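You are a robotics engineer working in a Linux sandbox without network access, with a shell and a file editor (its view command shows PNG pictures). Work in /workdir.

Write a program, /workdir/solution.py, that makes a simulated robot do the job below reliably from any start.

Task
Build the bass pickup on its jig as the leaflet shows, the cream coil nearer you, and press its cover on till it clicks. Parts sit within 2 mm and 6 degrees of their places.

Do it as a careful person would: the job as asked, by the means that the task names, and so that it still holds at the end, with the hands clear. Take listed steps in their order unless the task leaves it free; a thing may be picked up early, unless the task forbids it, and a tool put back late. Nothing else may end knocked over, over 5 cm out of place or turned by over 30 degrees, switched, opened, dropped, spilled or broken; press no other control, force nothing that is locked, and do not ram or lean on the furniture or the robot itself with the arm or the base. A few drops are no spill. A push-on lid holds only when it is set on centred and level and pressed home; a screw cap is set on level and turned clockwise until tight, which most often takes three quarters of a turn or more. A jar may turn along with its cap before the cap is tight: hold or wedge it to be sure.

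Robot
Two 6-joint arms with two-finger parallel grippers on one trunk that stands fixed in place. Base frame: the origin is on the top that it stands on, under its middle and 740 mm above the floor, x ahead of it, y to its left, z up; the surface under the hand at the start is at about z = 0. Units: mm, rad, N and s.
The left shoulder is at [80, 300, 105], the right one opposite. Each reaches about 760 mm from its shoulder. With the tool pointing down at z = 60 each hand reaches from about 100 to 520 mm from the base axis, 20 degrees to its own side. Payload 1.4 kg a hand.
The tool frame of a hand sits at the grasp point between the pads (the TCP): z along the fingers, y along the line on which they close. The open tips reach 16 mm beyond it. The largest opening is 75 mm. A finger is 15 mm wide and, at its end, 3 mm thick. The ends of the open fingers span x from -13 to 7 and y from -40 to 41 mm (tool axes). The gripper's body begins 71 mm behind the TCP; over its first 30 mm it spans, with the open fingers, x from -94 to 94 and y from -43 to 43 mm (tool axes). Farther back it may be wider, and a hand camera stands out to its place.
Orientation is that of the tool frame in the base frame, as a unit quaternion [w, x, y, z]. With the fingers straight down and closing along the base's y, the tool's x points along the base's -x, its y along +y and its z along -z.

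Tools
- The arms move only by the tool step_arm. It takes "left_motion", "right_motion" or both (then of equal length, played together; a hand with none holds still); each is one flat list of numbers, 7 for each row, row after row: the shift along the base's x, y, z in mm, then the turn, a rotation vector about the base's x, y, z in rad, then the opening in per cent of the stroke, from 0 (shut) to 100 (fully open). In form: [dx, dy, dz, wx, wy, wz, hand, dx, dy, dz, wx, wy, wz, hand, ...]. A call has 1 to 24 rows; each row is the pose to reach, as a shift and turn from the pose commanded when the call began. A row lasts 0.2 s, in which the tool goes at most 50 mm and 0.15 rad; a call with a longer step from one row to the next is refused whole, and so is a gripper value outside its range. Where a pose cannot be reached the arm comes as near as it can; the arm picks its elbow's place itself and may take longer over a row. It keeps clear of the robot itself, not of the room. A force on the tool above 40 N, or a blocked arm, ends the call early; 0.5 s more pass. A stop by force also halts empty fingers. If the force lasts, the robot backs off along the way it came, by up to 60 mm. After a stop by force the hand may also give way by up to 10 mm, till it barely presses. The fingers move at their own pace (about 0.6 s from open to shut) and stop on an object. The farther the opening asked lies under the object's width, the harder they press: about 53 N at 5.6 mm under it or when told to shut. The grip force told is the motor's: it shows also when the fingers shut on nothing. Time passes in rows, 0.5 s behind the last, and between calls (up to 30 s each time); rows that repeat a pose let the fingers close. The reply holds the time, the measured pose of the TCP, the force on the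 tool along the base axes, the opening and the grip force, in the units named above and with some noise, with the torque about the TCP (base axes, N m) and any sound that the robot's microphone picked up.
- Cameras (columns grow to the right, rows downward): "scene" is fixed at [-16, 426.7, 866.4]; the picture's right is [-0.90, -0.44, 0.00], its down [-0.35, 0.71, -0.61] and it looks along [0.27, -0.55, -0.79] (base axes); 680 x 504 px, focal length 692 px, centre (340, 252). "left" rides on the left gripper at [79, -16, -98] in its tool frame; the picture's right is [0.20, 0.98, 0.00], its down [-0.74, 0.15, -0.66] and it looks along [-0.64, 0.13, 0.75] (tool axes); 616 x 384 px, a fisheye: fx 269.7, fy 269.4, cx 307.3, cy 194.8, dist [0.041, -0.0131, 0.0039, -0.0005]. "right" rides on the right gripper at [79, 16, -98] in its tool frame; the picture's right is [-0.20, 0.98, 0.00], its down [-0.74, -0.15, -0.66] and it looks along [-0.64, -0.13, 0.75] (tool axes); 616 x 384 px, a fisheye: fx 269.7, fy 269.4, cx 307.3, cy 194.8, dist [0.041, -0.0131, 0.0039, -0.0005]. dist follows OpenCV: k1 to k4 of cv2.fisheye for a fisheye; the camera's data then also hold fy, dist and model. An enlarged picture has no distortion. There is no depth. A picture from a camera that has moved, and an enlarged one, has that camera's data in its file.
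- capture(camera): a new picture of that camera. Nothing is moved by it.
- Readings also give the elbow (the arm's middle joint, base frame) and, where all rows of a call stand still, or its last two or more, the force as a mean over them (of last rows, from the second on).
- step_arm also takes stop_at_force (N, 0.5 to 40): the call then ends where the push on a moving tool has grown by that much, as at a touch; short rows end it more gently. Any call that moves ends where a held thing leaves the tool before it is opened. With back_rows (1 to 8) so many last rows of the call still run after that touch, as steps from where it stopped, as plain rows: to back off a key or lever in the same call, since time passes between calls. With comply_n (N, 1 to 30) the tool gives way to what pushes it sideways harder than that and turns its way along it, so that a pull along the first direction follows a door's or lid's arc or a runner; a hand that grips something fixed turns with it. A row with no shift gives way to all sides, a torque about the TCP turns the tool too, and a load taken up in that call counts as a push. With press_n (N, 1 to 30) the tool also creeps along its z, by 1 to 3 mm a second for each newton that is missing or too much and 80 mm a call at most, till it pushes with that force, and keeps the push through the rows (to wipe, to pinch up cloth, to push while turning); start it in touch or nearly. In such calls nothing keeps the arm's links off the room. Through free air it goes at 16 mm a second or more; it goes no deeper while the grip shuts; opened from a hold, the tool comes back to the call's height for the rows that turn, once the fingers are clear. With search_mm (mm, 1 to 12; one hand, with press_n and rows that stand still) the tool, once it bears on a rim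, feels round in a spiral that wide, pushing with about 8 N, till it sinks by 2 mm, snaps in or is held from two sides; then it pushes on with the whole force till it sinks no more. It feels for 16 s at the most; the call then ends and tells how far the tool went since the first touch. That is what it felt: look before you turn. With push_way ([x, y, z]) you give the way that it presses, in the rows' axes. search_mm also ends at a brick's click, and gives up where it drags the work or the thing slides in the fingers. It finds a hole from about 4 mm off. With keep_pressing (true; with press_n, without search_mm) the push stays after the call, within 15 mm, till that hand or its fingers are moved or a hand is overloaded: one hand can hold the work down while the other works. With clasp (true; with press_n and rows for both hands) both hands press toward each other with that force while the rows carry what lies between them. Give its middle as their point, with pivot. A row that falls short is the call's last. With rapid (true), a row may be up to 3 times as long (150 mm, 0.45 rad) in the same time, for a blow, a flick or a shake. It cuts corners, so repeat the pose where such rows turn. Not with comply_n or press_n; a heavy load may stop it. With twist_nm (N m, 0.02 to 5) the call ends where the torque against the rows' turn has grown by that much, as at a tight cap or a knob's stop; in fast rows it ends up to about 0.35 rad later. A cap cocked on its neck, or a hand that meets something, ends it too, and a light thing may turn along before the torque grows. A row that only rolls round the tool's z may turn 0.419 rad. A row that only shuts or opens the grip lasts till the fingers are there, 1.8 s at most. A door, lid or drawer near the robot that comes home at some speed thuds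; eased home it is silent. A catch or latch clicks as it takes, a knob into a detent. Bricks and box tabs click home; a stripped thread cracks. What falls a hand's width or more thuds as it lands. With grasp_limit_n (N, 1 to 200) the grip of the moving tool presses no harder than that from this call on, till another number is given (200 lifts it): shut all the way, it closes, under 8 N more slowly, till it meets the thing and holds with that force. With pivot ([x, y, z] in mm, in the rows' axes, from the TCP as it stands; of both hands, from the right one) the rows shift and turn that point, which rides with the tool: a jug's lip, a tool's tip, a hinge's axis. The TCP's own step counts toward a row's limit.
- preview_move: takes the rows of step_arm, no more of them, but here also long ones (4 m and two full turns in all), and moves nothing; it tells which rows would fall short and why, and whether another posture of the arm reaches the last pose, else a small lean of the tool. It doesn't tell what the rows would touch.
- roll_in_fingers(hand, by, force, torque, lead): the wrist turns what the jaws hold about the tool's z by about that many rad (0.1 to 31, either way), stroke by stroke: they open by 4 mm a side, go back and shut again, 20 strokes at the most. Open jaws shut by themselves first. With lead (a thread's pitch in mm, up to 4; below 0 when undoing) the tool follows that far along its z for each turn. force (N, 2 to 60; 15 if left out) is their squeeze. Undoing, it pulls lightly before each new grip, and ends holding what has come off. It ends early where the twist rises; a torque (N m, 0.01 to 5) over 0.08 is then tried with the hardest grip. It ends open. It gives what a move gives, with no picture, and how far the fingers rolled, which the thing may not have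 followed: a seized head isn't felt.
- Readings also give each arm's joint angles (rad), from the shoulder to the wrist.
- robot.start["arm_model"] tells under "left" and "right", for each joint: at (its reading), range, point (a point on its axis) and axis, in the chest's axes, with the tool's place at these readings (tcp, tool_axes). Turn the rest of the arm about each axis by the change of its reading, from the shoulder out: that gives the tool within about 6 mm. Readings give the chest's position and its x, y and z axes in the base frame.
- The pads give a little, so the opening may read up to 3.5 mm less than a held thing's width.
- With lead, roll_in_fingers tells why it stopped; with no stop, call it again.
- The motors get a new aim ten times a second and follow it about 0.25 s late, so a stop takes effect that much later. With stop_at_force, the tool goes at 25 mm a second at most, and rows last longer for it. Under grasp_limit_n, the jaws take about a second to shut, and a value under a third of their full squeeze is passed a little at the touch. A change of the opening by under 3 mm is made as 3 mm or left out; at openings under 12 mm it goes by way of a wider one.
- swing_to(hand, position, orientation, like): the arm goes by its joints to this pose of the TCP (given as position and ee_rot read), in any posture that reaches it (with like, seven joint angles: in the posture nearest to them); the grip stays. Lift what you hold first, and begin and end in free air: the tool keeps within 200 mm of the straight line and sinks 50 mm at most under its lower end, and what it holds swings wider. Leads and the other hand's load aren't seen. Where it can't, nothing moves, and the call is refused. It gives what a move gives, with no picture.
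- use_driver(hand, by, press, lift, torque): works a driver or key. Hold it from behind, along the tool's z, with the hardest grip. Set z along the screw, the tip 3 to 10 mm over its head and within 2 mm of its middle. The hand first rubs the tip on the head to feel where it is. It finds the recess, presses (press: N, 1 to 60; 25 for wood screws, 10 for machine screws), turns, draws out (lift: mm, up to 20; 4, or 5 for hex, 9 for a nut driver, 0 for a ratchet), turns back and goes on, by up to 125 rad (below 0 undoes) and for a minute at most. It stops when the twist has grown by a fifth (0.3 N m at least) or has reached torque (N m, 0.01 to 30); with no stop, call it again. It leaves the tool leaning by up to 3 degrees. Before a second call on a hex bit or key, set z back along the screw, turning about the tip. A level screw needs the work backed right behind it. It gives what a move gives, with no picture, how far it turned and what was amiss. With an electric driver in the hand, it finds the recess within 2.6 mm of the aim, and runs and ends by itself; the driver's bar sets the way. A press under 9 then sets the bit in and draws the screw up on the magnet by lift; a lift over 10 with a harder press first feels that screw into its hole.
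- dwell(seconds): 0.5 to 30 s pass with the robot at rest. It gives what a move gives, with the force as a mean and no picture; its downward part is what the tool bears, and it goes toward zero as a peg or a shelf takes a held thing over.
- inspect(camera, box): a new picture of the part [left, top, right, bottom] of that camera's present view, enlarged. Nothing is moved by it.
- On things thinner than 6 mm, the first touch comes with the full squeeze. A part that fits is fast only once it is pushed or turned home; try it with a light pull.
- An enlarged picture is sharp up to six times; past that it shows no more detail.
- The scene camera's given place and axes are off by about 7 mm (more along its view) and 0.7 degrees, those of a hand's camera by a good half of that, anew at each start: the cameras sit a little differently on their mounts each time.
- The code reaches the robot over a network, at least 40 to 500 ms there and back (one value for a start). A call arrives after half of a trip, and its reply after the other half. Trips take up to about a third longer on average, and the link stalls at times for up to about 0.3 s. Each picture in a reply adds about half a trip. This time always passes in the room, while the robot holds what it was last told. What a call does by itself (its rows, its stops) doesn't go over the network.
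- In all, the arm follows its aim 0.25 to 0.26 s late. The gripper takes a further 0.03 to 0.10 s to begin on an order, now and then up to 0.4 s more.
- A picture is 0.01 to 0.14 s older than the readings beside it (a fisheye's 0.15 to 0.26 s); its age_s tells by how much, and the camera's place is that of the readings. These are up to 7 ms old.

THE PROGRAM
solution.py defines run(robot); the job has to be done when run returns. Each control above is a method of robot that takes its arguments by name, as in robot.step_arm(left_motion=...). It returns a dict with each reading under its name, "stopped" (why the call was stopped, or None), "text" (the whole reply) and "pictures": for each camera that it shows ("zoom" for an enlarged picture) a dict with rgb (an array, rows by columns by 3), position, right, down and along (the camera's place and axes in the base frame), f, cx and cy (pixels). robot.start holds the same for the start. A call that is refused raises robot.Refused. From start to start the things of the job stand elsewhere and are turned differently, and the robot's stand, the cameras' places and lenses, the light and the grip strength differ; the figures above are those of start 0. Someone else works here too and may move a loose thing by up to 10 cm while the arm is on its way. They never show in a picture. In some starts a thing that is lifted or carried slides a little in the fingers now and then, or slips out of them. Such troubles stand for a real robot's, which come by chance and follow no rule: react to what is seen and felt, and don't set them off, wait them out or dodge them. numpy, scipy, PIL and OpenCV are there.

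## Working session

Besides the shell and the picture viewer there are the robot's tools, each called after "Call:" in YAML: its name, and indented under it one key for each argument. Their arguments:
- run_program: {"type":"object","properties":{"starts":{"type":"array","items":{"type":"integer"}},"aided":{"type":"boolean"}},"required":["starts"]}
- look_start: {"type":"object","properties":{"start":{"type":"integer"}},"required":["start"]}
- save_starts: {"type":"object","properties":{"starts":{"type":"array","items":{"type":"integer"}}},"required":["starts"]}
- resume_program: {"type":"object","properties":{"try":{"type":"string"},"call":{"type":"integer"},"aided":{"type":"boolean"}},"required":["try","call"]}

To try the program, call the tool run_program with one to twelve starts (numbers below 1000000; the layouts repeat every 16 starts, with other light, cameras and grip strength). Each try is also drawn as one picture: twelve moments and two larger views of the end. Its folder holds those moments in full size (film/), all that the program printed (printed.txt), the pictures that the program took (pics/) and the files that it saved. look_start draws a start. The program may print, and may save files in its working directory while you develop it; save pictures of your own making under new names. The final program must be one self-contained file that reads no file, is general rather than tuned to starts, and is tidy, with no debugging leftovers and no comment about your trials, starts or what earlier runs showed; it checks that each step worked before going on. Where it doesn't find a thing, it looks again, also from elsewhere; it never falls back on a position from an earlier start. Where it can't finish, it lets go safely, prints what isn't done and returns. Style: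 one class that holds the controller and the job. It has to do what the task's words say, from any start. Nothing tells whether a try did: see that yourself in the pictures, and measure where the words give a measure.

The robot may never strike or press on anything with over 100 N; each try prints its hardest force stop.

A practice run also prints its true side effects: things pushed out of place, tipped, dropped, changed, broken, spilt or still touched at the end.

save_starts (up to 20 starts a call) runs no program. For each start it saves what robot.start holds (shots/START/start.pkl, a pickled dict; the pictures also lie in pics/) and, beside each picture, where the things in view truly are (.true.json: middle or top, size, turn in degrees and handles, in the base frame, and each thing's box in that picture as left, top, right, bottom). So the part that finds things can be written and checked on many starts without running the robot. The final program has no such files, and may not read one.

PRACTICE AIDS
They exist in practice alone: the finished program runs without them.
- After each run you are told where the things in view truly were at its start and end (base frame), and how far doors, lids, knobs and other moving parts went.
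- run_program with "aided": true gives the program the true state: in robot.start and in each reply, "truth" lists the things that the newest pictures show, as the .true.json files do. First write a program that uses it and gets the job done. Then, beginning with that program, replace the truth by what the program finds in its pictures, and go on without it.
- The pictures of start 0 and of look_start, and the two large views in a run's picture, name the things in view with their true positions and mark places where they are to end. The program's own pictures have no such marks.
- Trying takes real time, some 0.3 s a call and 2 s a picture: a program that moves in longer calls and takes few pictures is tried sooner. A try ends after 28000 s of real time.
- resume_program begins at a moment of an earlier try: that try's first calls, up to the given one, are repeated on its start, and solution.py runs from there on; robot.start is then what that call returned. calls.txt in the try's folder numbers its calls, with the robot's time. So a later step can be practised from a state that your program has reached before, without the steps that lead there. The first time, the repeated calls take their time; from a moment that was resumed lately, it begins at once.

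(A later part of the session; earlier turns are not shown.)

Call:
run_program:
  starts: [208,209,210,211,212,213,215,217,219,223]

```text
start 208: the program ran to its end; ended at 2098 s after 998 calls; force stops 0; side effects: none; picture: runs/048_start208/film.png
truly, at the start (base frame, mm): base plate middle [242.0, 90.0, 20.0], turned 85.0 degrees; bar magnet middle [324.0, 36.0, 18.0], turned -90.0 degrees; maple spacer middle [413.0, -82.0, 18.0], turned -90.0 degrees; maple spacer middle [379.0, -82.0, 18.0], turned -90.0 degrees; cream coil middle [252.0, 71.0, 7.0], turned -64.0 degrees; black coil middle [64.0, -106.0, 7.0], turned -37.0 degrees; pole piece middle [272.0, -239.0, 12.0], turned -26.0 degrees; pole piece middle [439.0, -23.0, 12.0], turned -8.0 degrees; pole piece middle [329.0, -58.0, 20.0], turned 172.0 degrees; pole piece middle [459.0, -191.0, 12.0], turned 145.0 degrees; pole piece middle [464.0, -294.0, 12.0], turned -3.0 degrees; pole piece middle [410.0, 130.0, 12.0], turned -104.0 degrees; pole piece middle [456.0, 28.0, 12.0], turned -163.0 degrees; pole piece middle [234.0, -188.0, 12.0], turned 55.0 degrees; pickup cover middle [203.0, -267.0, 11.0], turned 57.0 degrees; soundhole humidifier middle [408.0, -418.0, 37.0], turned -90.0 degrees
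truly, at the end (base frame, mm): base plate middle [217.0, -82.0, 25.0], turned 90.0 degrees; bar magnet middle [217.0, -82.0, 23.0], turned -90.0 degrees; maple spacer middle [198.0, -82.0, 23.0], turned -90.0 degrees; maple spacer middle [237.0, -82.0, 23.0], turned -90.0 degrees; cream coil middle [206.0, -83.0, 32.0], turned -90.0 degrees; black coil middle [229.0, -83.0, 32.0], turned 90.0 degrees; pole piece middle [229.0, -73.0, 32.0], turned -34.0 degrees; pole piece middle [229.0, -92.0, 32.0], turned 56.0 degrees; pole piece middle [206.0, -92.0, 32.0], turned 167.0 degrees; pole piece middle [206.0, -54.0, 32.0], turned 56.0 degrees; pole piece middle [206.0, -73.0, 32.0], turned -79.0 degrees; pole piece middle [206.0, -111.0, 32.0], turned 179.0 degrees; pole piece middle [229.0, -111.0, 32.0], turned -11.0 degrees; pole piece middle [229.0, -54.0, 32.0], turned -34.0 degrees; pickup cover middle [217.0, -82.0, 31.0], turned 90.0 degrees; pickup parts board middle [367.0, -82.0, 8.0], turned -90.0 degrees
Trying again: the fingers did not get down beside the pole.
Trying again: the cover is not home.
Trying again: the cover is not home.
Trying again: the cover is not home.
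Trying again: the cover is not home.
Trying again: the cover is not home.
The pickup is built and its cover has clicked home.

start 209: the program ran to its end; ended at 1000 s after 508 calls; force stops 0; side effects: none; picture: runs/048_start209/film.png
truly, at the start (base frame, mm): base plate middle [165.0, -193.0, 7.0], turned 61.0 degrees; bar magnet middle [374.0, -14.0, 18.0], turned -90.0 degrees; maple spacer middle [463.0, -132.0, 18.0], turned -90.0 degrees; maple spacer middle [429.0, -132.0, 18.0], turned -90.0 degrees; cream coil middle [294.0, -21.0, 7.0], turned -15.0 degrees; black coil middle [135.0, -39.0, 7.0], turned 60.0 degrees; pole piece middle [498.0, -358.0, 12.0], turned -159.0 degrees; pole piece middle [394.0, 81.0, 12.0], turned -177.0 degrees; pole piece middle [508.0, -114.0, 12.0], turned 28.0 degrees; pole piece middle [501.0, -215.0, 12.0], turned 53.0 degrees; pole piece middle [503.0, -183.0, 12.0], turned 107.0 degrees; pole piece middle [377.0, -354.0, 12.0], turned 8.0 degrees; pole piece middle [189.0, -58.0, 12.0], turned 77.0 degrees; pole piece middle [319.0, -273.0, 12.0], turned 10.0 degrees; pickup cover middle [190.0, -335.0, 11.0], turned -44.0 degrees; guitar polish bottle middle [399.0, -468.0, 45.0], turned -90.0 degrees
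truly, at the end (base frame, mm): base plate middle [267.0, -132.0, 25.0], turned 90.0 degrees; bar magnet middle [267.0, -132.0, 23.0], turned -90.0 degrees; maple spacer middle [248.0, -132.0, 23.0], turned 90.0 degrees; cream coil middle [256.0, -132.0, 32.0], turned -90.0 degrees; black coil middle [278.0, -132.0, 32.0], turned 90.0 degrees; pole piece middle [256.0, -122.0, 32.0], turned 102.0 degrees; pole piece middle [278.0, -160.0, 32.0], turned -119.0 degrees; pole piece middle [256.0, -161.0, 32.0], turned 119.0 degrees; pole piece middle [256.0, -142.0, 32.0], turned 159.0 degrees; pole piece middle [256.0, -103.0, 32.0], turned 14.0 degrees; pole piece middle [278.0, -103.0, 32.0], turned -69.0 degrees; pole piece middle [279.0, -122.0, 32.0], turned -89.0 degrees; pole piece middle [279.0, -141.0, 32.0], turned 12.0 degrees; pickup cover middle [267.0, -132.0, 31.0], turned 90.0 degrees; pickup parts board middle [417.0, -132.0, 8.0], turned -90.0 degrees; short tone bar middle [279.0, 593.0, 7.0], turned 0.0 degrees
The pickup is built and its cover has clicked home.

start 210: the program ran to its end; ended at 1407 s after 662 calls; force stops 0; side effects: none; picture: runs/048_start210/film.png
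truly, at the start (base frame, mm): base plate middle [230.0, 98.0, 20.0], turned -152.0 degrees; bar magnet middle [374.0, -14.0, 18.0], turned -90.0 degrees; maple spacer middle [463.0, -132.0, 18.0], turned -90.0 degrees; maple spacer middle [429.0, -132.0, 18.0], turned -90.0 degrees; cream coil middle [292.0, 53.0, 7.0], turned 142.0 degrees; black coil middle [194.0, 106.0, 7.0], turned -62.0 degrees; pole piece middle [344.0, -104.0, 12.0], turned -25.0 degrees; pole piece middle [437.0, -356.0, 12.0], turned 107.0 degrees; pole piece middle [373.0, -256.0, 20.0], turned 134.0 degrees; pole piece middle [275.0, -239.0, 12.0], turned 163.0 degrees; pole piece middle [207.0, -254.0, 12.0], turned -80.0 degrees; pole piece middle [145.0, -241.0, 12.0], turned -164.0 degrees; pole piece middle [491.0, 7.0, 12.0], turned -178.0 degrees; pole piece middle [190.0, -95.0, 12.0], turned 140.0 degrees; pickup cover middle [287.0, -298.0, 11.0], turned 15.0 degrees; guitar polish bottle middle [399.0, -468.0, 45.0], turned -90.0 degrees
truly, at the end (base frame, mm): base plate middle [267.0, -132.0, 25.0], turned -90.0 degrees; bar magnet middle [267.0, -132.0, 23.0], turned -90.0 degrees; cream coil middle [256.0, -132.0, 32.0], turned -90.0 degrees; black coil middle [279.0, -132.0, 32.0], turned -90.0 degrees; pole piece middle [256.0, -161.0, 32.0], turned -26.0 degrees; pole piece middle [256.0, -123.0, 32.0], turned 14.0 degrees; pole piece middle [256.0, -142.0, 32.0], turned 121.0 degrees; pole piece middle [279.0, -122.0, 32.0], turned 75.0 degrees; pole piece middle [279.0, -104.0, 32.0], turned -153.0 degrees; pole piece middle [279.0, -141.0, 32.0], turned 151.0 degrees; pole piece middle [256.0, -104.0, 32.0], turned -166.0 degrees; pole piece middle [279.0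, -160.0, 32.0], turned -26.0 degrees; pickup cover middle [267.0, -132.0, 31.0], turned 90.0 degrees; pickup parts board middle [417.0, -132.0, 8.0], turned -90.0 degrees; short tone bar middle [279.0, 593.0, 7.0], turned 0.0 degrees; tail block middle [227.0, 635.0, 25.0], turned -90.0 degrees
Trying again: the plate slipped out of the fingers.
The pickup is built and its cover has clicked home.

start 211: the program ran to its end; ended at 1247 s after 614 calls; force stops 0; side effects: none; picture: runs/048_start211/film.png
truly, at the start (base frame, mm): base plate middle [201.0, 64.0, 7.0], turned 77.0 degrees; bar magnet middle [417.0, 2.0, 18.0], turned -89.0 degrees; maple spacer middle [509.0, -114.0, 18.0], turned -89.0 degrees; maple spacer middle [475.0, -115.0, 18.0], turned -89.0 degrees; cream coil middle [144.0, -149.0, 7.0], turned -144.0 degrees; black coil middle [319.0, 81.0, 7.0], turned -89.0 degrees; pole piece middle [294.0, -183.0, 5.0], turned -14.0 degrees; pole piece middle [426.0, -354.0, 12.0], turned -73.0 degrees; pole piece middle [421.0, -250.0, 20.0], turned 29.0 degrees; pole piece middle [215.0, -23.0, 12.0], turned -59.0 degrees; pole piece middle [412.0, -143.0, 20.0], turned 87.0 degrees; pole piece middle [224.0, -181.0, 12.0], turned 118.0 degrees; pole piece middle [338.0, -313.0, 12.0], turned 0.0 degrees; pole piece middle [181.0, -320.0, 12.0], turned 113.0 degrees; pickup cover middle [323.0, -239.0, 11.0], turned 75.0 degrees; guitar polish bottle middle [399.0, -418.0, 45.0], turned -90.0 degrees
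truly, at the end (base frame, mm): base plate middle [267.0, -82.0, 25.0], turned 90.0 degrees; bar magnet middle [267.0, -81.0, 23.0], turned -90.0 degrees; maple spacer middle [286.0, -81.0, 23.0], turned 90.0 degrees; maple spacer middle [248.0, -81.0, 23.0], turned 90.0 degrees; cream coil middle [256.0, -81.0, 32.0], turned -90.0 degrees; black coil middle [279.0, -82.0, 32.0], turned -90.0 degrees; pole piece middle [256.0, -72.0, 32.0], turned 169.0 degrees; pole piece middle [255.0, -110.0, 32.0], turned -133.0 degrees; pole piece middle [256.0, -53.0, 32.0], turned -150.0 degrees; pole piece middle [279.0, -91.0, 32.0], turned 134.0 degrees; pole piece middle [256.0, -91.0, 32.0], turned 74.0 degrees; pole piece middle [279.0, -53.0, 32.0], turned -170.0 degrees; pole piece middle [279.0, -110.0, 32.0], turned -105.0 degrees; pole piece middle [279.0, -72.0, 32.0], turned -11.0 degrees; pickup cover middle [267.0, -82.0, 31.0], turned 90.0 degrees; pickup parts board middle [463.0, -115.0, 8.0], turned -89.0 degrees
Trying again: the spacer is not home.
The pickup is built and its cover has clicked home.

start 212: the program ran to its end; ended at 3030 s after 1271 calls; force stops 0; side effects: none; picture: runs/048_start212/film.png
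truly, at the start (base frame, mm): base plate middle [439.0, 87.0, 19.0], turned -74.0 degrees; bar magnet middle [374.0, 36.0, 18.0], turned -90.0 degrees; maple spacer middle [463.0, -82.0, 18.0], turned -90.0 degrees; maple spacer middle [429.0, -82.0, 18.0], turned -90.0 degrees; cream coil middle [310.0, 70.0, 7.0], turned -64.0 degrees; black coil middle [148.0, -152.0, 7.0], turned 155.0 degrees; pole piece middle [419.0, -321.0, 12.0], turned 144.0 degrees; pole piece middle [492.0, -205.0, 12.0], turned 48.0 degrees; pole piece middle [227.0, -165.0, 12.0], turned 113.0 degrees; pole piece middle [519.0, -84.0, 12.0], turned -98.0 degrees; pole piece middle [238.0, 115.0, 12.0], turned -165.0 degrees; pole piece middle [246.0, -194.0, 12.0], turned 92.0 degrees; pole piece middle [262.0, -239.0, 12.0], turned -148.0 degrees; pole piece middle [280.0, -285.0, 12.0], turned -92.0 degrees; pickup cover middle [208.0, -270.0, 11.0], turned -83.0 degrees; guitar polish bottle middle [399.0, -418.0, 45.0], turned -90.0 degrees
truly, at the end (base frame, mm): base plate middle [439.0, 86.0, 19.0], turned -74.0 degrees; bar magnet middle [375.0, 35.0, 18.0], turned -89.0 degrees; maple spacer middle [466.0, -83.0, 18.0], turned -89.0 degrees; maple spacer middle [431.0, -83.0, 18.0], turned -89.0 degrees; cream coil middle [310.0, 70.0, 7.0], turned -64.0 degrees; black coil middle [148.0, -152.0, 7.0], turned 155.0 degrees; pole piece middle [419.0, -321.0, 12.0], turned 144.0 degrees; pole piece middle [492.0, -205.0, 12.0], turned 48.0 degrees; pole piece middle [227.0, -165.0, 12.0], turned 113.0 degrees; pole piece middle [519.0, -84.0, 12.0], turned -98.0 degrees; pole piece middle [238.0, 115.0, 12.0], turned -165.0 degrees; pole piece middle [246.0, -194.0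, 12.0], turned 92.0 degrees; pole piece middle [262.0, -239.0, 12.0], turned -148.0 degrees; pole piece middle [280.0, -285.0, 12.0], turned -92.0 degrees; pickup cover middle [208.0, -270.0, 11.0], turned -83.0 degrees; pickup parts board middle [420.0, -83.0, 8.0], turned -89.0 degrees
Trying again: the plate is not where it was seen.
Trying again: no grasp of the plate is within reach.
Trying again: the plate is not where it was seen.
Trying again: no grasp of the plate is within reach.
Trying again: no grasp of the plate is within reach.
Trying again: the plate is not where it was seen.
Trying again: the plate is not where it was seen.
Trying again: the plate is not where it was seen.
Trying again: no grasp of the plate is within reach.
Trying again: the plate is not where it was seen.
Trying again: the plate was not felt where it was seen.
Trying again: the plate is not where it was seen.
Trying again: the plate is not where it was seen.
Trying again: the plate is not where it was seen.
Trying again: no grasp of the plate is within reach.
Stopped: the plate could not be put in its place. Not fitted: plate, magnet, spacer, spacer, black coil, cream coil, pole, pole, pole, pole, pole, pole, pole, pole, cover.

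start 213: the program ran to its end; ended at 1251 s after 579 calls; force stops 0; side effects: none; picture: runs/048_start213/film.png
truly, at the start (base frame, mm): base plate middle [482.0, 85.0, 21.0], turned -111.0 degrees; bar magnet middle [392.0, 0.0, 18.0], turned -86.0 degrees; maple spacer middle [489.0, -110.0, 18.0], turned -86.0 degrees; maple spacer middle [455.0, -113.0, 18.0], turned -86.0 degrees; cream coil middle [261.0, 51.0, 7.0], turned -99.0 degrees; black coil middle [153.0, 68.0, 7.0], turned 38.0 degrees; pole piece middle [278.0, -279.0, 12.0], turned 138.0 degrees; pole piece middle [197.0, -41.0, 12.0], turned -28.0 degrees; pole piece middle [282.0, -331.0, 12.0], turned -164.0 degrees; pole piece middle [297.0, -21.0, 12.0], turned 51.0 degrees; pole piece middle [240.0, -236.0, 12.0], turned -74.0 degrees; pole piece middle [135.0, -14.0, 12.0], turned -101.0 degrees; pole piece middle [406.0, -125.0, 20.0], turned -88.0 degrees; pole piece middle [362.0, -372.0, 12.0], turned -153.0 degrees; pickup cover middle [187.0, -326.0, 11.0], turned -133.0 degrees; guitar polish bottle middle [399.0, -468.0, 45.0], turned -90.0 degrees
truly, at the end (base frame, mm): base plate middle [267.0, -132.0, 25.0], turned -90.0 degrees; bar magnet middle [267.0, -132.0, 23.0], turned -90.0 degrees; maple spacer middle [248.0, -132.0, 23.0], turned 90.0 degrees; maple spacer middle [287.0, -132.0, 23.0], turned 90.0 degrees; cream coil middle [256.0, -132.0, 32.0], turned -90.0 degrees; black coil middle [278.0, -132.0, 32.0], turned 90.0 degrees; pole piece middle [256.0, -103.0, 32.0], turned 78.0 degrees; pole piece middle [279.0, -161.0, 32.0], turned -178.0 degrees; pole piece middle [256.0, -122.0, 32.0], turned -147.0 degrees; pole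 piece middle [279.0, -141.0, 32.0], turned -38.0 degrees; pole piece middle [279.0, -103.0, 32.0], turned 15.0 degrees; pole piece middle [256.0, -141.0, 32.0], turned -163.0 degrees; pole piece middle [256.0, -160.0, 32.0], turned -29.0 degrees; pole piece middle [279.0, -122.0, 32.0], turned 146.0 degrees; pickup cover middle [267.0, -132.0, 31.0], turned -89.0 degrees; pickup parts board middle [444.0, -114.0, 8.0], turned -86.0 degrees
Trying again: the spacer is not home.
The pickup is built and its cover has clicked home.

start 215: the program ran to its end; ended at 1292 s after 631 calls; force stops 0; side effects: none; picture: runs/048_start215/film.png
truly, at the start (base frame, mm): base plate middle [440.0, -13.0, 22.0], turned -89.0 degrees; bar magnet middle [375.0, -15.0, 18.0], turned -89.0 degrees; maple spacer middle [466.0, -131.0, 18.0], turned -89.0 degrees; maple spacer middle [432.0, -132.0, 18.0], turned -89.0 degrees; cream coil middle [82.0, -88.0, 7.0], turned 18.0 degrees; black coil middle [160.0, 59.0, 7.0], turned -107.0 degrees; pole piece middle [322.0, -262.0, 12.0], turned -161.0 degrees; pole piece middle [161.0, -62.0, 12.0], turned 142.0 degrees; pole piece middle [369.0, -249.0, 20.0], turned 36.0 degrees; pole piece middle [189.0, -99.0, 12.0], turned -105.0 degrees; pole piece middle [446.0, -337.0, 5.0], turned 0.0 degrees; pole piece middle [451.0, -363.0, 12.0], turned 25.0 degrees; pole piece middle [369.0, -130.0, 20.0], turned 179.0 degrees; pole piece middle [385.0, -159.0, 20.0], turned -34.0 degrees; pickup cover middle [212.0, -297.0, 11.0], turned -118.0 degrees; guitar polish bottle middle [399.0, -468.0, 45.0], turned -90.0 degrees
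truly, at the end (base frame, mm): base plate middle [267.0, -132.0, 25.0], turned -90.0 degrees; bar magnet middle [267.0, -132.0, 23.0], turned -90.0 degrees; maple spacer middle [286.0, -133.0, 23.0], turned 90.0 degrees; cream coil middle [255.0, -132.0, 32.0], turned 90.0 degrees; black coil middle [279.0, -132.0, 32.0], turned -90.0 degrees; pole piece middle [278.0, -142.0, 32.0], turned -57.0 degrees; pole piece middle [278.0, -123.0, 32.0], turned 53.0 degrees; pole piece middle [255.0, -104.0, 32.0], turned -160.0 degrees; pole piece middle [279.0, -104.0, 32.0], turned 101.0 degrees; pole piece middle [256.0, -141.0, 32.0], turned 12.0 degrees; pole piece middle [278.0, -161.0, 32.0], turned -79.0 degrees; pole piece middle [256.0, -123.0, 32.0], turned -135.0 degrees; pole piece middle [256.0, -161.0, 32.0], turned -33.0 degrees; pickup cover middle [267.0, -132.0, 31.0], turned -90.0 degrees; pickup parts board middle [420.0, -132.0, 8.0], turned -89.0 degrees; short tone bar middle [279.0, 593.0, 7.0], turned 0.0 degrees
The pickup is built and its cover has clicked home.

start 217: the program ran to its end; ended at 1348 s after 723 calls; force stops 0; side effects: none; picture: runs/048_start217/film.png
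truly, at the start (base frame, mm): base plate middle [177.0, 62.0, 20.0], turned 163.0 degrees; bar magnet middle [374.0, 36.0, 18.0], turned -90.0 degrees; maple spacer middle [463.0, -82.0, 18.0], turned -90.0 degrees; maple spacer middle [429.0, -82.0, 18.0], turned -90.0 degrees; cream coil middle [277.0, 77.0, 7.0], turned -121.0 degrees; black coil middle [161.0, 38.0, 7.0], turned -106.0 degrees; pole piece middle [493.0, -265.0, 5.0], turned -90.0 degrees; pole piece middle [206.0, -229.0, 12.0], turned -7.0 degrees; pole piece middle [335.0, -22.0, 12.0], turned -157.0 degrees; pole piece middle [248.0, -232.0, 12.0], turned -33.0 degrees; pole piece middle [215.0, -68.0, 12.0], turned 169.0 degrees; pole piece middle [364.0, -308.0, 12.0], turned 135.0 degrees; pole piece middle [301.0, -187.0, 12.0], turned 62.0 degrees; pole piece middle [506.0, 68.0, 12.0], turned -108.0 degrees; pickup cover middle [125.0, -120.0, 11.0], turned -140.0 degrees; guitar polish bottle middle [399.0, -418.0, 45.0], turned -90.0 degrees
truly, at the end (base frame, mm): base plate middle [267.0, -82.0, 25.0], turned -90.0 degrees; bar magnet middle [267.0, -82.0, 23.0], turned -90.0 degrees; maple spacer middle [248.0, -82.0, 23.0], turned -90.0 degrees; maple spacer middle [287.0, -82.0, 23.0], turned -90.0 degrees; cream coil middle [256.0, -82.0, 32.0], turned -89.0 degrees; black coil middle [279.0, -82.0, 32.0], turned -90.0 degrees; pole piece middle [256.0, -110.0, 32.0], turned 117.0 degrees; pole piece middle [279.0, -111.0, 32.0], turned -143.0 degrees; pole piece middle [279.0, -54.0, 32.0], turned -153.0 degrees; pole piece middle [256.0, -54.0, 32.0], turned -121.0 degrees; pole piece middle [279.0, -92.0, 32.0], turned 169.0 degrees; pole piece middle [279.0, -73.0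, 32.0], turned 56.0 degrees; pole piece middle [256.0, -73.0, 32.0], turned 149.0 degrees; pole piece middle [256.0, -91.0, 32.0], turned -47.0 degrees; pickup cover middle [267.0, -82.0, 31.0], turned -90.0 degrees; pickup parts board middle [417.0, -82.0, 8.0], turned -90.0 degrees
Trying again: the cover is not home.
Trying again: the cover is not home.
The pickup is built and its cover has clicked home.

start 219: the program ran to its end; ended at 1181 s after 638 calls; force stops 0; side effects: none; picture: runs/048_start219/film.png
truly, at the start (base frame, mm): base plate middle [461.0, -58.0, 15.0], turned -88.0 degrees; bar magnet middle [353.0, -62.0, 18.0], turned -88.0 degrees; maple spacer middle [446.0, -177.0, 18.0], turned -88.0 degrees; maple spacer middle [412.0, -178.0, 18.0], turned -88.0 degrees; cream coil middle [75.0, -114.0, 7.0], turned 149.0 degrees; black coil middle [163.0, -236.0, 7.0], turned 135.0 degrees; pole piece middle [366.0, -339.0, 20.0], turned -70.0 degrees; pole piece middle [187.0, -169.0, 12.0], turned -160.0 degrees; pole piece middle [419.0, -433.0, 12.0], turned 150.0 degrees; pole piece middle [505.0, -245.0, 12.0], turned 103.0 degrees; pole piece middle [462.0, -236.0, 20.0], turned -8.0 degrees; pole piece middle [266.0, -77.0, 12.0], turned -31.0 degrees; pole piece middle [502.0, -361.0, 12.0], turned 163.0 degrees; pole piece middle [248.0, -312.0, 12.0], turned -139.0 degrees; pickup cover middle [343.0, -424.0, 11.0], turned -172.0 degrees; pickup parts board middle [400.0, -178.0, 8.0], turned -88.0 degrees
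truly, at the end (base frame, mm): base plate middle [267.0, -182.0, 25.0], turned -90.0 degrees; cream coil middle [256.0, -182.0, 32.0], turned 90.0 degrees; black coil middle [279.0, -182.0, 32.0], turned -90.0 degrees; pole piece middle [256.0, -154.0, 32.0], turned -162.0 degrees; pole piece middle [278.0, -211.0, 32.0], turned 33.0 degrees; pole piece middle [278.0, -192.0, 32.0], turned 148.0 degrees; pole piece middle [256.0, -192.0, 32.0], turned 34.0 degrees; pole piece middle [256.0, -211.0, 32.0], turned -25.0 degrees; pole piece middle [279.0, -173.0, 32.0], turned -124.0 degrees; pole piece middle [256.0, -173.0, 32.0], turned 74.0 degrees; pole piece middle [279.0, -154.0, 32.0], turned -53.0 degrees; pickup cover middle [267.0, -182.0, 31.0], turned 90.0 degrees; pickup parts board middle [400.0, -178.0, 8.0], turned -88.0 degrees; short tone bar middle [279.0, 543.0, 7.0], turned 0.0 degrees; tail block middle [227.0, 585.0, 25.0], turned -90.0 degrees; long tone bar middle [451.0, 505.0, 7.0], turned 0.0 degrees
Trying again: the plate slipped out of the fingers.
The pickup is built and its cover has clicked home.

start 223: the program ran to its end; ended at 1292 s after 693 calls; force stops 0; side effects: none; picture: runs/048_start223/film.png
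truly, at the start (base frame, mm): base plate middle [185.0, 16.0, 7.0], turned -179.0 degrees; bar magnet middle [274.0, -14.0, 18.0], turned -90.0 degrees; maple spacer middle [363.0, -132.0, 18.0], turned -90.0 degrees; maple spacer middle [329.0, -132.0, 18.0], turned -90.0 degrees; cream coil middle [416.0, -259.0, 7.0], turned -88.0 degrees; black coil middle [8.0, -88.0, 7.0], turned 27.0 degrees; pole piece middle [351.0, -354.0, 12.0], turned -162.0 degrees; pole piece middle [338.0, -78.0, 20.0], turned -174.0 degrees; pole piece middle [110.0, -238.0, 12.0], turned -140.0 degrees; pole piece middle [424.0, -78.0, 12.0], turned 7.0 degrees; pole piece middle [16.0, -149.0, 12.0], turned -46.0 degrees; pole piece middle [257.0, -248.0, 20.0], turned 102.0 degrees; pole piece middle [309.0, -167.0, 20.0], turned 174.0 degrees; pickup cover middle [202.0, -297.0, 11.0], turned -94.0 degrees; leaflet middle [541.0, 423.0, 133.0], turned -90.0 degrees; soundhole humidifier middle [358.0, -468.0, 37.0], turned -90.0 degrees
truly, at the end (base frame, mm): base plate middle [167.0, -132.0, 25.0], turned -90.0 degrees; bar magnet middle [168.0, -132.0, 23.0], turned -90.0 degrees; cream coil middle [156.0, -132.0, 32.0], turned 90.0 degrees; black coil middle [178.0, -132.0, 32.0], turned 90.0 degrees; pole piece middle [156.0, -103.0, 32.0], turned -75.0 degrees; pole piece middle [179.0, -122.0, 32.0], turned -145.0 degrees; pole piece middle [156.0, -160.0, 32.0], turned -80.0 degrees; pole piece middle [179.0, -160.0, 32.0], turned 156.0 degrees; pole piece middle [179.0, -141.0, 32.0], turned 82.0 degrees; pole piece middle [179.0, -103.0, 32.0], turned -58.0 degrees; pole piece middle [156.0, -122.0, 32.0], turned -78.0 degrees; pole piece middle [156.0, -141.0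, 32.0], turned -53.0 degrees; pickup cover middle [167.0, -132.0, 31.0], turned 90.0 degrees; pickup parts board middle [317.0, -132.0, 8.0], turned -90.0 degrees; long tone bar middle [351.0, 555.0, 7.0], turned 0.0 degrees; transverse bar middle [339.0, 593.0, 9.0], turned 0.0 degrees
Trying again: the spacer is not home.
The pickup is built and its cover has clicked home.
```

```bash
cd /workdir && ls runs/048_start212 && ls runs/048_start212/pics | wc -l && sed -n 1,140p runs/048_start212/calls.txt | cut -c1-170 | sed -n 38,100p; ls runs/048_start212/pics | sed -n 1,60p | tr '\n' ' '
```

```text
calls.txt
film
film.png
pics
printed.txt
solution.py
1204
38 59.9 s inspect
39 61.4 s step_arm
40 61.5 s inspect
41 63.1 s step_arm
42 63.3 s inspect
43 64.6 s step_arm
44 64.7 s inspect
45 95.3 s step_arm
46 99.6 s step_arm
47 99.7 s inspect
48 103.3 s step_arm
49 103.4 s inspect
50 105.5 s step_arm
51 105.6 s inspect
52 107.6 s step_arm
53 107.7 s inspect
54 109.3 s step_arm
55 109.4 s inspect
56 111.4 s step_arm
57 111.5 s inspect
58 116.5 s step_arm
59 116.7 s inspect
60 120.7 s step_arm
61 120.8 s inspect
62 123.6 s step_arm
63 123.7 s inspect
64 127.1 s step_arm
65 127.2 s inspect
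66 129.2 s step_arm
67 129.3 s inspect
68 132.9 s step_arm
69 133.0 s inspect
70 135.5 s step_arm
71 135.6 s inspect
72 138.1 s step_arm
73 138.2 s inspect
74 140.9 s step_arm
75 141.0 s inspect
76 143.7 s step_arm
77 143.8 s inspect
78 146.2 s step_arm
79 146.4 s inspect
80 150.7 s step_arm
81 150.8 s inspect
82 184.2 s step_arm
83 184.4 s inspect
84 186.4 s step_arm
85 192.0 s step_arm
86 193.5 s step_arm
87 193.6 s inspect
88 197.2 s step_arm
89 197.3 s inspect
90 199.3 s step_arm
91 199.5 s inspect
92 201.4 s step_arm
93 201.6 s inspect
94 203.2 s step_arm
95 203.3 s inspect
96 205.2 s step_arm
97 205.4 s inspect
98 210.4 s step_arm
99 210.5 s inspect
100 214.5 s step_arm
000_left.json 000_left.png 000_right.json 000_right.png 000_scene.json 000_scene.png 005_zoom.json 005_zoom.png 007_zoom.json 007_zoom.png 010_zoom.json 010_zoom.png 012_zoom.json 012_zoom.png 014_zoom.json 014_zoom.png 017_zoom.json 017_zoom.png 020_zoom.json 020_zoom.png 022_zoom.json 022_zoom.png 025_zoom.json 025_zoom.png 027_zoom.json 027_zoom.png 030_zoom.json 030_zoom.png 032_zoom.json 032_zoom.png 035_zoom.json 035_zoom.png 037_zoom.json 037_zoom.png 039_zoom.json 039_zoom.png 042_zoom.json 042_zoom.png 044_zoom.json 044_zoom.png 047_zoom.json 047_zoom.png 049_zoom.json 049_zoom.png 051_zoom.json 051_zoom.png 053_zoom.json 053_zoom.png 057_zoom.json 057_zoom.png 060_zoom.json 060_zoom.png 062_zoom.json 062_zoom.png 064_zoom.json 064_zoom.png 067_zoom.json 067_zoom.png 069_zoom.json 069_zoom.png 
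```

View /workdir/runs/048_start212/film.png

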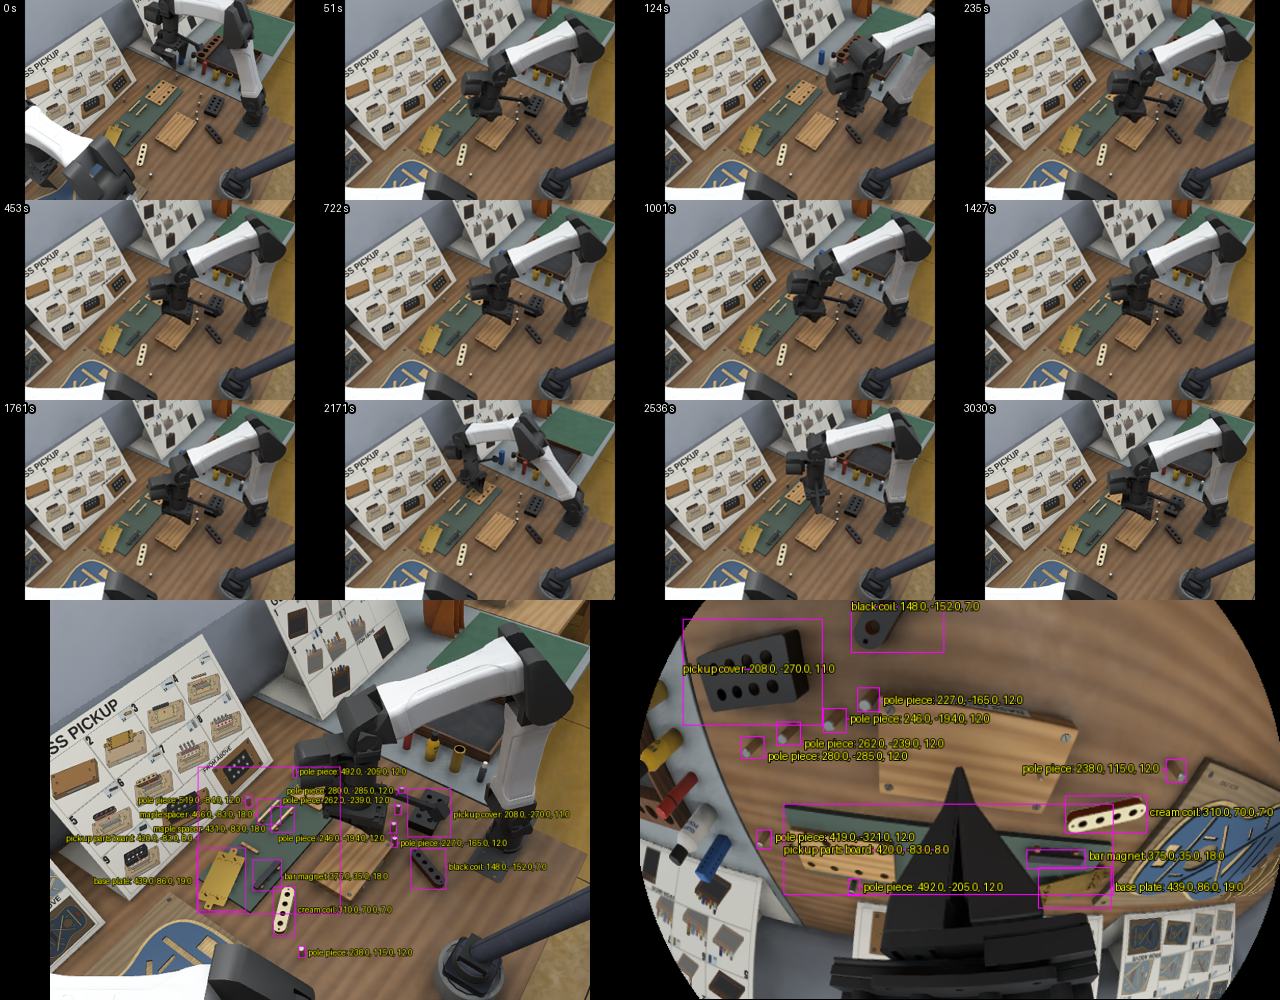

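```bash
cd /workdir && cat dev/src/f_find.py
```

```text
    # --------------------------------------------------------------------- finding

    def balanced(self, rgb):
        """Colours without the camera's cast, which the jig's maple tells."""
        return rgb * np.float32([1, 0.77, 0.53] / self.wood)

    def has_tint(self, kind, rgb):
        red, green, blue = np.moveaxis(rgb / self.wood + 1e-3, -1, 0)
        tint = np.stack([(red + green + blue) / 3, green / red, blue / green, red * blue / green ** 2], -1)
        return ((tint > KINDS[kind].tint[0]) & (tint < KINDS[kind].tint[1])).all(-1)

    def air_under(self, kind, pose):
        return self.clearance(apply(pose, KINDS[kind].face * [1, 1, 0]))

    def resting(self, kind, pose, eye):
        """The level pose on the same line of sight at which a part lies on what is beneath it."""
        height = KINDS[kind].top
        ray = apply(pose, (0, 0, height)) - eye
        poses = [shift(*eye + ray * (z + height - eye[2]) / ray[2]) @ turn(heading(pose)) @ shift(z=-height)
                 for z in range(45, -1, -1)]
        return next((pose for pose in poses if np.median(self.air_under(kind, pose)) < 0.5), poses[-1])

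    def search(self, kind, views, scales):
        """The places where the views show a loose part of this kind, the likeliest first."""
        model, hits, found = KINDS[kind], [], []
        thorough = len(scales) > 3
        tilts, sigma = [(0, 0)], spread(4, 6, 2, 3)
        if thorough and plain(kind) in BARS:
            tilts, sigma = [(0, 0), (10, 0), (-10, 0), (22, 0), (-22, 0)], sigma * [1, 1, 1, 0.5, 3, 1]
        elif thorough or kind == "plate":
            tilts = [(0, 0), (10, 0), (-10, 0), (0, 12), (0, -12)] + [(0, 25), (0, -25)] * thorough
            sigma = sigma * [1, 1, 1, 3, 3, 1]

        def likely(rgb):
            tinted = np.float32(self.has_tint(kind, cv2.GaussianBlur(rgb, (0, 0), 0.8)))
            return np.minimum(cv2.GaussianBlur(tinted, (0, 0), model.width / 4) / 0.4, 1)

        for view in views:
            peaks = [(score, pose) for score, pose in match_outline(view, model.edges, model.level, 20, scales, likely)
                     if score > 0.2 and self.has_tint(kind, colour_at(view, apply(pose, model.face)))
                     and self.inland(pose[:3, 3]) > -model.width / 2 and norm((pose - self.shoulder)[:2, 3]) < 620]
            for score, pose in peaks[:2 + 2 * model.count]:
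                fits = [max((fit_edges(view, pose @ turn(0, *tilt), model.edges, sigma) for tilt in tilts),
                            key=lambda fit: fit.share)]
                if thorough:
                    flat = self.resting(kind, pose, view.camera[:3, 3])
                    fits.append(fit_edges(view, flat, model.edges, spread(4, 1.5, 1, 3)))
                hits += [(np.sqrt(score) * fit.share ** 3, fit.pose) for fit in fits]
        for rating, pose in sorted(hits, key=lambda hit: -hit[0])[:40 if thorough else 12]:
            part = new_thing(kind, pose)
            if rating > 0.1 and not any(same_place(pose, other.pose) for other in found):
                shares = self.locate(part, views, sigma / 2, 4)
                part.rating = rating * np.mean(shares + [0.6])
                if -3 < centre(part)[2] < 60 and self.clearance(centre(part) + [0, 0, 4]) > -1:
                    found.append(part)
        return distinct(part for part in found if not any(same_part(part, old) for old in self.parts(kind, built=True)))

    def grid(self, step):
        """Points of the bench's top within the arm's reach."""
        xs, ys = np.arange(-200, 520, step), np.arange(-190, 500, step)
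        return apply(self.shoulder, np.stack(np.meshgrid(xs, ys, [0]), -1)[:, :, 0])

    def find_mat(self):
        grid = self.grid(2) + [0, 0, 8]
        green = overhead(self.views, grid, lambda rgb: np.float32(rgb[..., 1] > rgb[..., ::2].max(2) + 1))[0]
        x, y = np.meshgrid(np.arange(-210, 211, 2), np.arange(-210, 211, 2))
        options = []
        for yaw in range(0, 360, 2):
            along, across = apply(turn(-yaw), np.stack([x, y, 0 * x], -1)).transpose(2, 0, 1)[:2]
            inside = np.maximum(np.abs(along) - 190, np.abs(across) - 62)
            rack = (np.abs(along - 128) < 62) & (np.abs(across - 15) < 39)
            score = cv2.filter2D(green, -1, np.float32((inside < 12) * np.where((inside < 0) & ~rack, 1, -1)),
                                 borderType=cv2.BORDER_CONSTANT)
            options.append((score.max(), yaw, grid.reshape(-1, 3)[score.argmax(), :2]))
        score, yaw, place = max(options, key=lambda option: option[0])
        self.note("mat", score, yaw, place)  #D
        if score > 3000:
            mat = new_thing("mat", shift(*place) @ turn(yaw))
            self.locate(mat, self.views, spread(3, 0.5, 0.1, 1), 6, 0.3)
            mat.pose = shift(*mat.pose[:2, 3]) @ turn(heading(mat.pose))
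            self.things.append(mat)

    def find_poles(self, views, grid):
        """Grey discs and stripes on the bench or the mat, as poles with their ratings."""
        level = np.median([np.median(self.balanced(view.rgb).mean(2)[view.mask == 0]) for view in views])

        def steel(rgb):
            rgb = self.balanced(rgb)
            return np.sqrt(np.clip((1.5 * rgb.min(2) - 0.5 * rgb.max(2)) / level, 0, 2.2))

        floor = np.zeros(grid.shape[:2])
        for mat, z in product(self.parts("mat"), (8, 15)):
            floor[distances(mat, grid + [0, 0, z - 3]) < -2 * (z > 8)] = z
        yaws = range(0, 180, 15)
        standing, lying = (overhead(views, grid + (floor + z)[..., None] * [0, 0, 1], steel) for z in (24, 7))
        ratings = np.array([stands_out(standing[0], 0, 0) * standing[1]]
                           + [stands_out(lying[0], np.radians(yaw), 7.5) * lying[1] for yaw in yaws])
        best, poles = ratings.max(0), []
        while best.max() > 0.1:
            row, column = np.unravel_index(best.argmax(), best.shape)
            choice, pose = ratings[:, row, column].argmax(), shift(*grid[row, column, :2], floor[row, column])
            if choice:
                pose = pose @ shift(z=4.75) @ turn(yaws[choice - 1], 90) @ shift(z=-12)
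            poles.append(new_thing("pole", pose))
            poles[-1].rating = best.max()
            cv2.circle(best, (int(column), int(row)), 20 if choice else 11, 0, -1)
        return [pole for pole in poles if self.on_open_ground(centre(pole))]

    def on_open_ground(self, point):
        others = [thing for thing in self.things if thing.kind not in ("bench", "mat", "pole")]
        return all(distances(thing, point[:2].tolist() + [thing.pose[2, 3] + 1]) > 3 for thing in others)

    def find_borders(self, grid):
        """Finds the straight lines at which the bench's wood ends, ahead and on the right."""
        def saturation(rgb):
            rgb = self.balanced(rgb)
            return 1 - rgb.min(2) / (rgb.max(2) + 1e-4)

        colour, seen = overhead(self.views, grid, saturation)
        wood = np.clip(colour / 0.25, 0, 1)
        for mat in self.parts("mat"):
            wood[distances(mat, grid + [0, 0, 1]) < 6] = 1
        wood[seen < 0.5] = np.nan
        self.borders = []
        for outward, axis, step in ((0, 1, 3), (-90, 0, -3)):
            drop = np.nan_to_num(np.roll(wood, step, axis) - np.roll(wood, -step, axis))[4:-4, 4:-4].ravel()
            normals = [turn(yaw)[:3, 0] for yaw in np.arange(outward - 12, outward + 12)]
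            beyond = np.maximum((grid[4:-4, 4:-4].reshape(-1, 3) - self.jig.pose[:3, 3]) @ np.transpose(normals), 0)
            lengths = np.array([np.bincount(cells, drop, 900)[100:900] for cells in beyond.T.astype(int)])
            lengths = cv2.GaussianBlur(lengths, (7, 1), 0)
            if lengths.max() > 70:
                first = np.argmax(lengths.max(0) > 0.7 * lengths.max())
                k, distance = np.unravel_index(lengths[:, :first + 6].argmax(), (len(normals), first + 6))
                self.borders.append((normals[k], normals[k] @ self.jig.pose[:3, 3] + distance + 100))
                self.note("border", normals[k], self.borders[-1][1], lengths.max())  #D

    def doubts(self, part):
        """Sums the reasons to take a find for a look-alike: its colour, its level, that it was there all along."""
        face = apply(part.pose, KINDS[part.kind].face)
        now, before = (np.ma.median(np.ma.masked_invalid([colour_at(view, face) for view in views]), axis=0).filled(1)
                       for views in (self.views, self.first.views))
        doubts = sum(same_part(part, old) for old in self.lost)
        if not any(same_part(part, old) for old in self.first.things):
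            doubts += np.clip(2 - 5 * norm(np.log(now / before)), 0, 1)
        if part.kind != "pole":
            air = self.air_under(part.kind, part.pose)
            doubts += np.clip(max(air.min(), -np.median(air)) / 4 - 0.7, 0, 2) + (not self.has_tint(part.kind, now))
        self.note("  doubts", part.kind, part.pose[:3, 3], part.rating, norm(np.log(now / before)), doubts) if part.rating > 0.3 else 0  #D
        return doubts

    def find_loose(self, kind, thorough):
        """The loose parts of a kind, the likeliest first; one that was lost may lie on its side or on other things."""
        lost = self.was_lost(kind)
        if kind == "pole":
            found = [pole for pole in self.find_poles(self.views, self.grid(1))
                     if self.inland(centre(pole)) > (7 if lies(pole.pose) else -7)]
        else:
            scales = (0.96, 1, 1.05, 1.1, 1.16) if thorough or lost else (0.98, 1.04) if kind == "plate" else (1,)
            found = self.search(kind, self.views, scales)
            if lost and kind + TIPPED in KINDS:
                found += self.search(kind + TIPPED, self.views, scales)
        for part in found if lost else ():
            part.rating *= 0.6 ** self.doubts(part)
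        return distinct(found)

    def find_parts(self, thorough=False):
        """Makes the map of the loose things anew from the survey's views."""
        self.things = [thing for thing in self.things if thing.built or thing.kind in ("bench", "trunk", "shoulder")]
        self.find_mat()
        self.find_borders(self.grid(1))
        for kind in ("plate", "cover", "black coil", "cream coil", "magnet", "spacer", "pole"):
            wanted = KINDS[kind].count - len(self.parts(kind, built=True))
            if wanted:
                found = self.find_loose(kind, thorough)
                self.note("found", kind, *["%s%d,%d,%d:%.2f" % ("T" * (p.kind != kind), *apply(p.pose, KINDS[p.kind].blocks[0][:3]), p.rating) for p in found[:wanted + 2]])  #D
                self.things += found[:wanted + 3 * (kind == "pole")]
        self.first = self.first or Record(views=self.views, things=[new_thing(t.kind, t.pose) for t in self.things
                                                                    if t.rating > 0.3])

    def on_jig(self, part):
        return distances(self.jig, np.r_[part.pose[:2, 3], JIG / 2]) < 0

    def choose(self, kind):
        """The loose part of this kind to take next; the bench is searched again unless one is surely known."""
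        for least, thorough in ((0.35, False), (0.25, True), (0, None)):
            parts = [part for part in self.parts(kind) if part.rating > least and part.misses < 3]
            if parts:
                return min(parts, key=lambda part: (part.misses, part.rating < 0.35, not self.on_jig(part),
                                                    lies(part.pose), -part.rating))
            if thorough is not None:
                self.survey(12 * thorough)
                self.views += self.views_round(self.jig.pose)
                self.find_parts(thorough)
        raise self.Setback(f"no {kind} was found")

    def study(self, part):
        """Looks at a fallen part from all round, as it may lean in any way or lie on its side."""
        self.rise()
        self.set_opening(0)
        bearing = np.degrees(np.arctan2(*(part.pose - self.shoulder)[1::-1, 3]))
        self.fit_fallen(part, self.views_round(part.pose, bearing - 45))

    def fit_fallen(self, part, views):
        place, kind, trials = centre(part), plain(part.kind), []
        self.forget(part)
        for name, z, pitch, roll in product((kind, kind + TIPPED), (0, -10, 10), (0, -12, 12, -24, 24), (0, -25, 25)):
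            if name in KINDS:
                attitude = turn(heading(part.pose), pitch, roll) @ shift(z=-KINDS[name].top / 2)
                trials.append(new_thing(name, shift(*place) @ shift(z=z) @ attitude))
        for count, reach, size in ((90, 12, 6), (45, 6, 4), (12, 4, 2.5), (6, 3, 1.5), (3, 3, 0.7)):
            trials = trials[:count]
            for trial in trials:
                trial.rating = np.mean(self.locate(trial, views, spread(size, size, size, size), reach, 0.3) + [0.5])
            trials.sort(key=lambda trial: -trial.rating)
        self.things.append(part)
        self.note("study", len(views), *["%s%d,%d,%d/%d:%.2f" % ("T" * (p.kind != kind), *centre(p), lean(p.pose), p.rating) for p in trials])  #D
        if len(views) > 1 and trials[0].rating > 0.6:
            part.kind, part.pose = trials[0].kind, trials[0].pose

    def track_pole(self, view, pole, rough):
        """Fits a loose pole from many starts, as its chamfers and reflections offer false edges."""
        poses, fits = [pole.pose], []
        if rough and pole.pose[2, 3] < 25:
            middle = centre(pole)
            grid = np.stack(np.meshgrid(np.arange(-45, 46), np.arange(-45, 46), [0]), -1)[:, :, 0] + middle * [1, 1, 0]
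            near = [other for other in self.find_poles([view], grid) if norm(centre(other) - middle) < 14]
            poses += [min(self.alike("pole", other.pose), key=lambda pose: norm(offset(pose, pole.pose)[3:]))
                      for other in near[:1]]
        for pole.pose in poses:
            if lies(pole.pose):
                sigma = np.r_[0.3, 3, 3, np.radians([10, 0.1, 0.1])]
            else:
                sigma = spread(3, 0.3 if rough else 1.5, 0.1, 0.1)
            edges = self.open_edges(view, pole)
            for move in product(np.linspace(-3.2, 3.2, 5), np.linspace(-3.9, 3.9, 7)):
                start = shift(*view.camera[:3, :2] @ move) @ pole.pose
                fits.append((fit_edges(view, start, edges, sigma, reach=3, mean=pole.pose), 0.025 * norm(move)))
        pole.pose = poses[0]
        return max(fits, key=lambda fit: fit[0].share - fit[1])[0]

    def track_part(self, view, part, rough, felt=False):
        """Fits a loose part, which may have been moved; one picture hardly tells a lean, so level is preferred."""
        sigma = spread(4, 3, 3, 4) if rough else spread(1.5, 0.1, 3, 1.5) if felt else spread(2, 2, 1.5, 2)
        edges = self.open_edges(view, part)
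        fit = fit_around(view, part.pose, edges, sigma, 9 if rough else 4)
        if fit.share < 0.85 and rough:
            self.forget(part)
            for other in self.search(part.kind, [view], (0.96, 1, 1.05))[:2]:
                found = self.fit(view, other, sigma)
                if found.share > fit.share + 0.08:
                    fit, edges = found, self.open_edges(view, other)
            self.things.append(part)
        level = shift(*fit.pose[:3, 3]) @ turn(heading(fit.pose))
        level = fit_edges(view, level, edges, sigma * [1, 1, 1, 0.15, 0.15, 1])
        return level if lean(part.pose) < 4 and level.share > fit.share - 0.08 else fit

    def track(self, part, view, rough):
        """Corrects a loose part's pose from a new picture; tells whether it lay about where it was expected."""
        fit = (self.track_pole if part.kind == "pole" else self.track_part)(view, part, rough)
        self.fitted(view, part, fit)  #D
        self.note("track", fit.share, lean(fit.pose), fit.pose[2, 3])  #D
        if part.kind == "pole" and not rough and (fit.share < 0.6 or fit.count < 20):
            return True
        if fit.share < (0.6 if part.kind == "pole" else 0.7):
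            self.lose(part)
            raise self.Setback(f"the {part.kind} is not where it was seen")
        moved, part.pose = offset(part.pose, fit.pose), fit.pose
        return norm(moved[:3]) < 8 and norm(moved[3:]) < (0.3 if part.kind == "pole" else 0.09)
```

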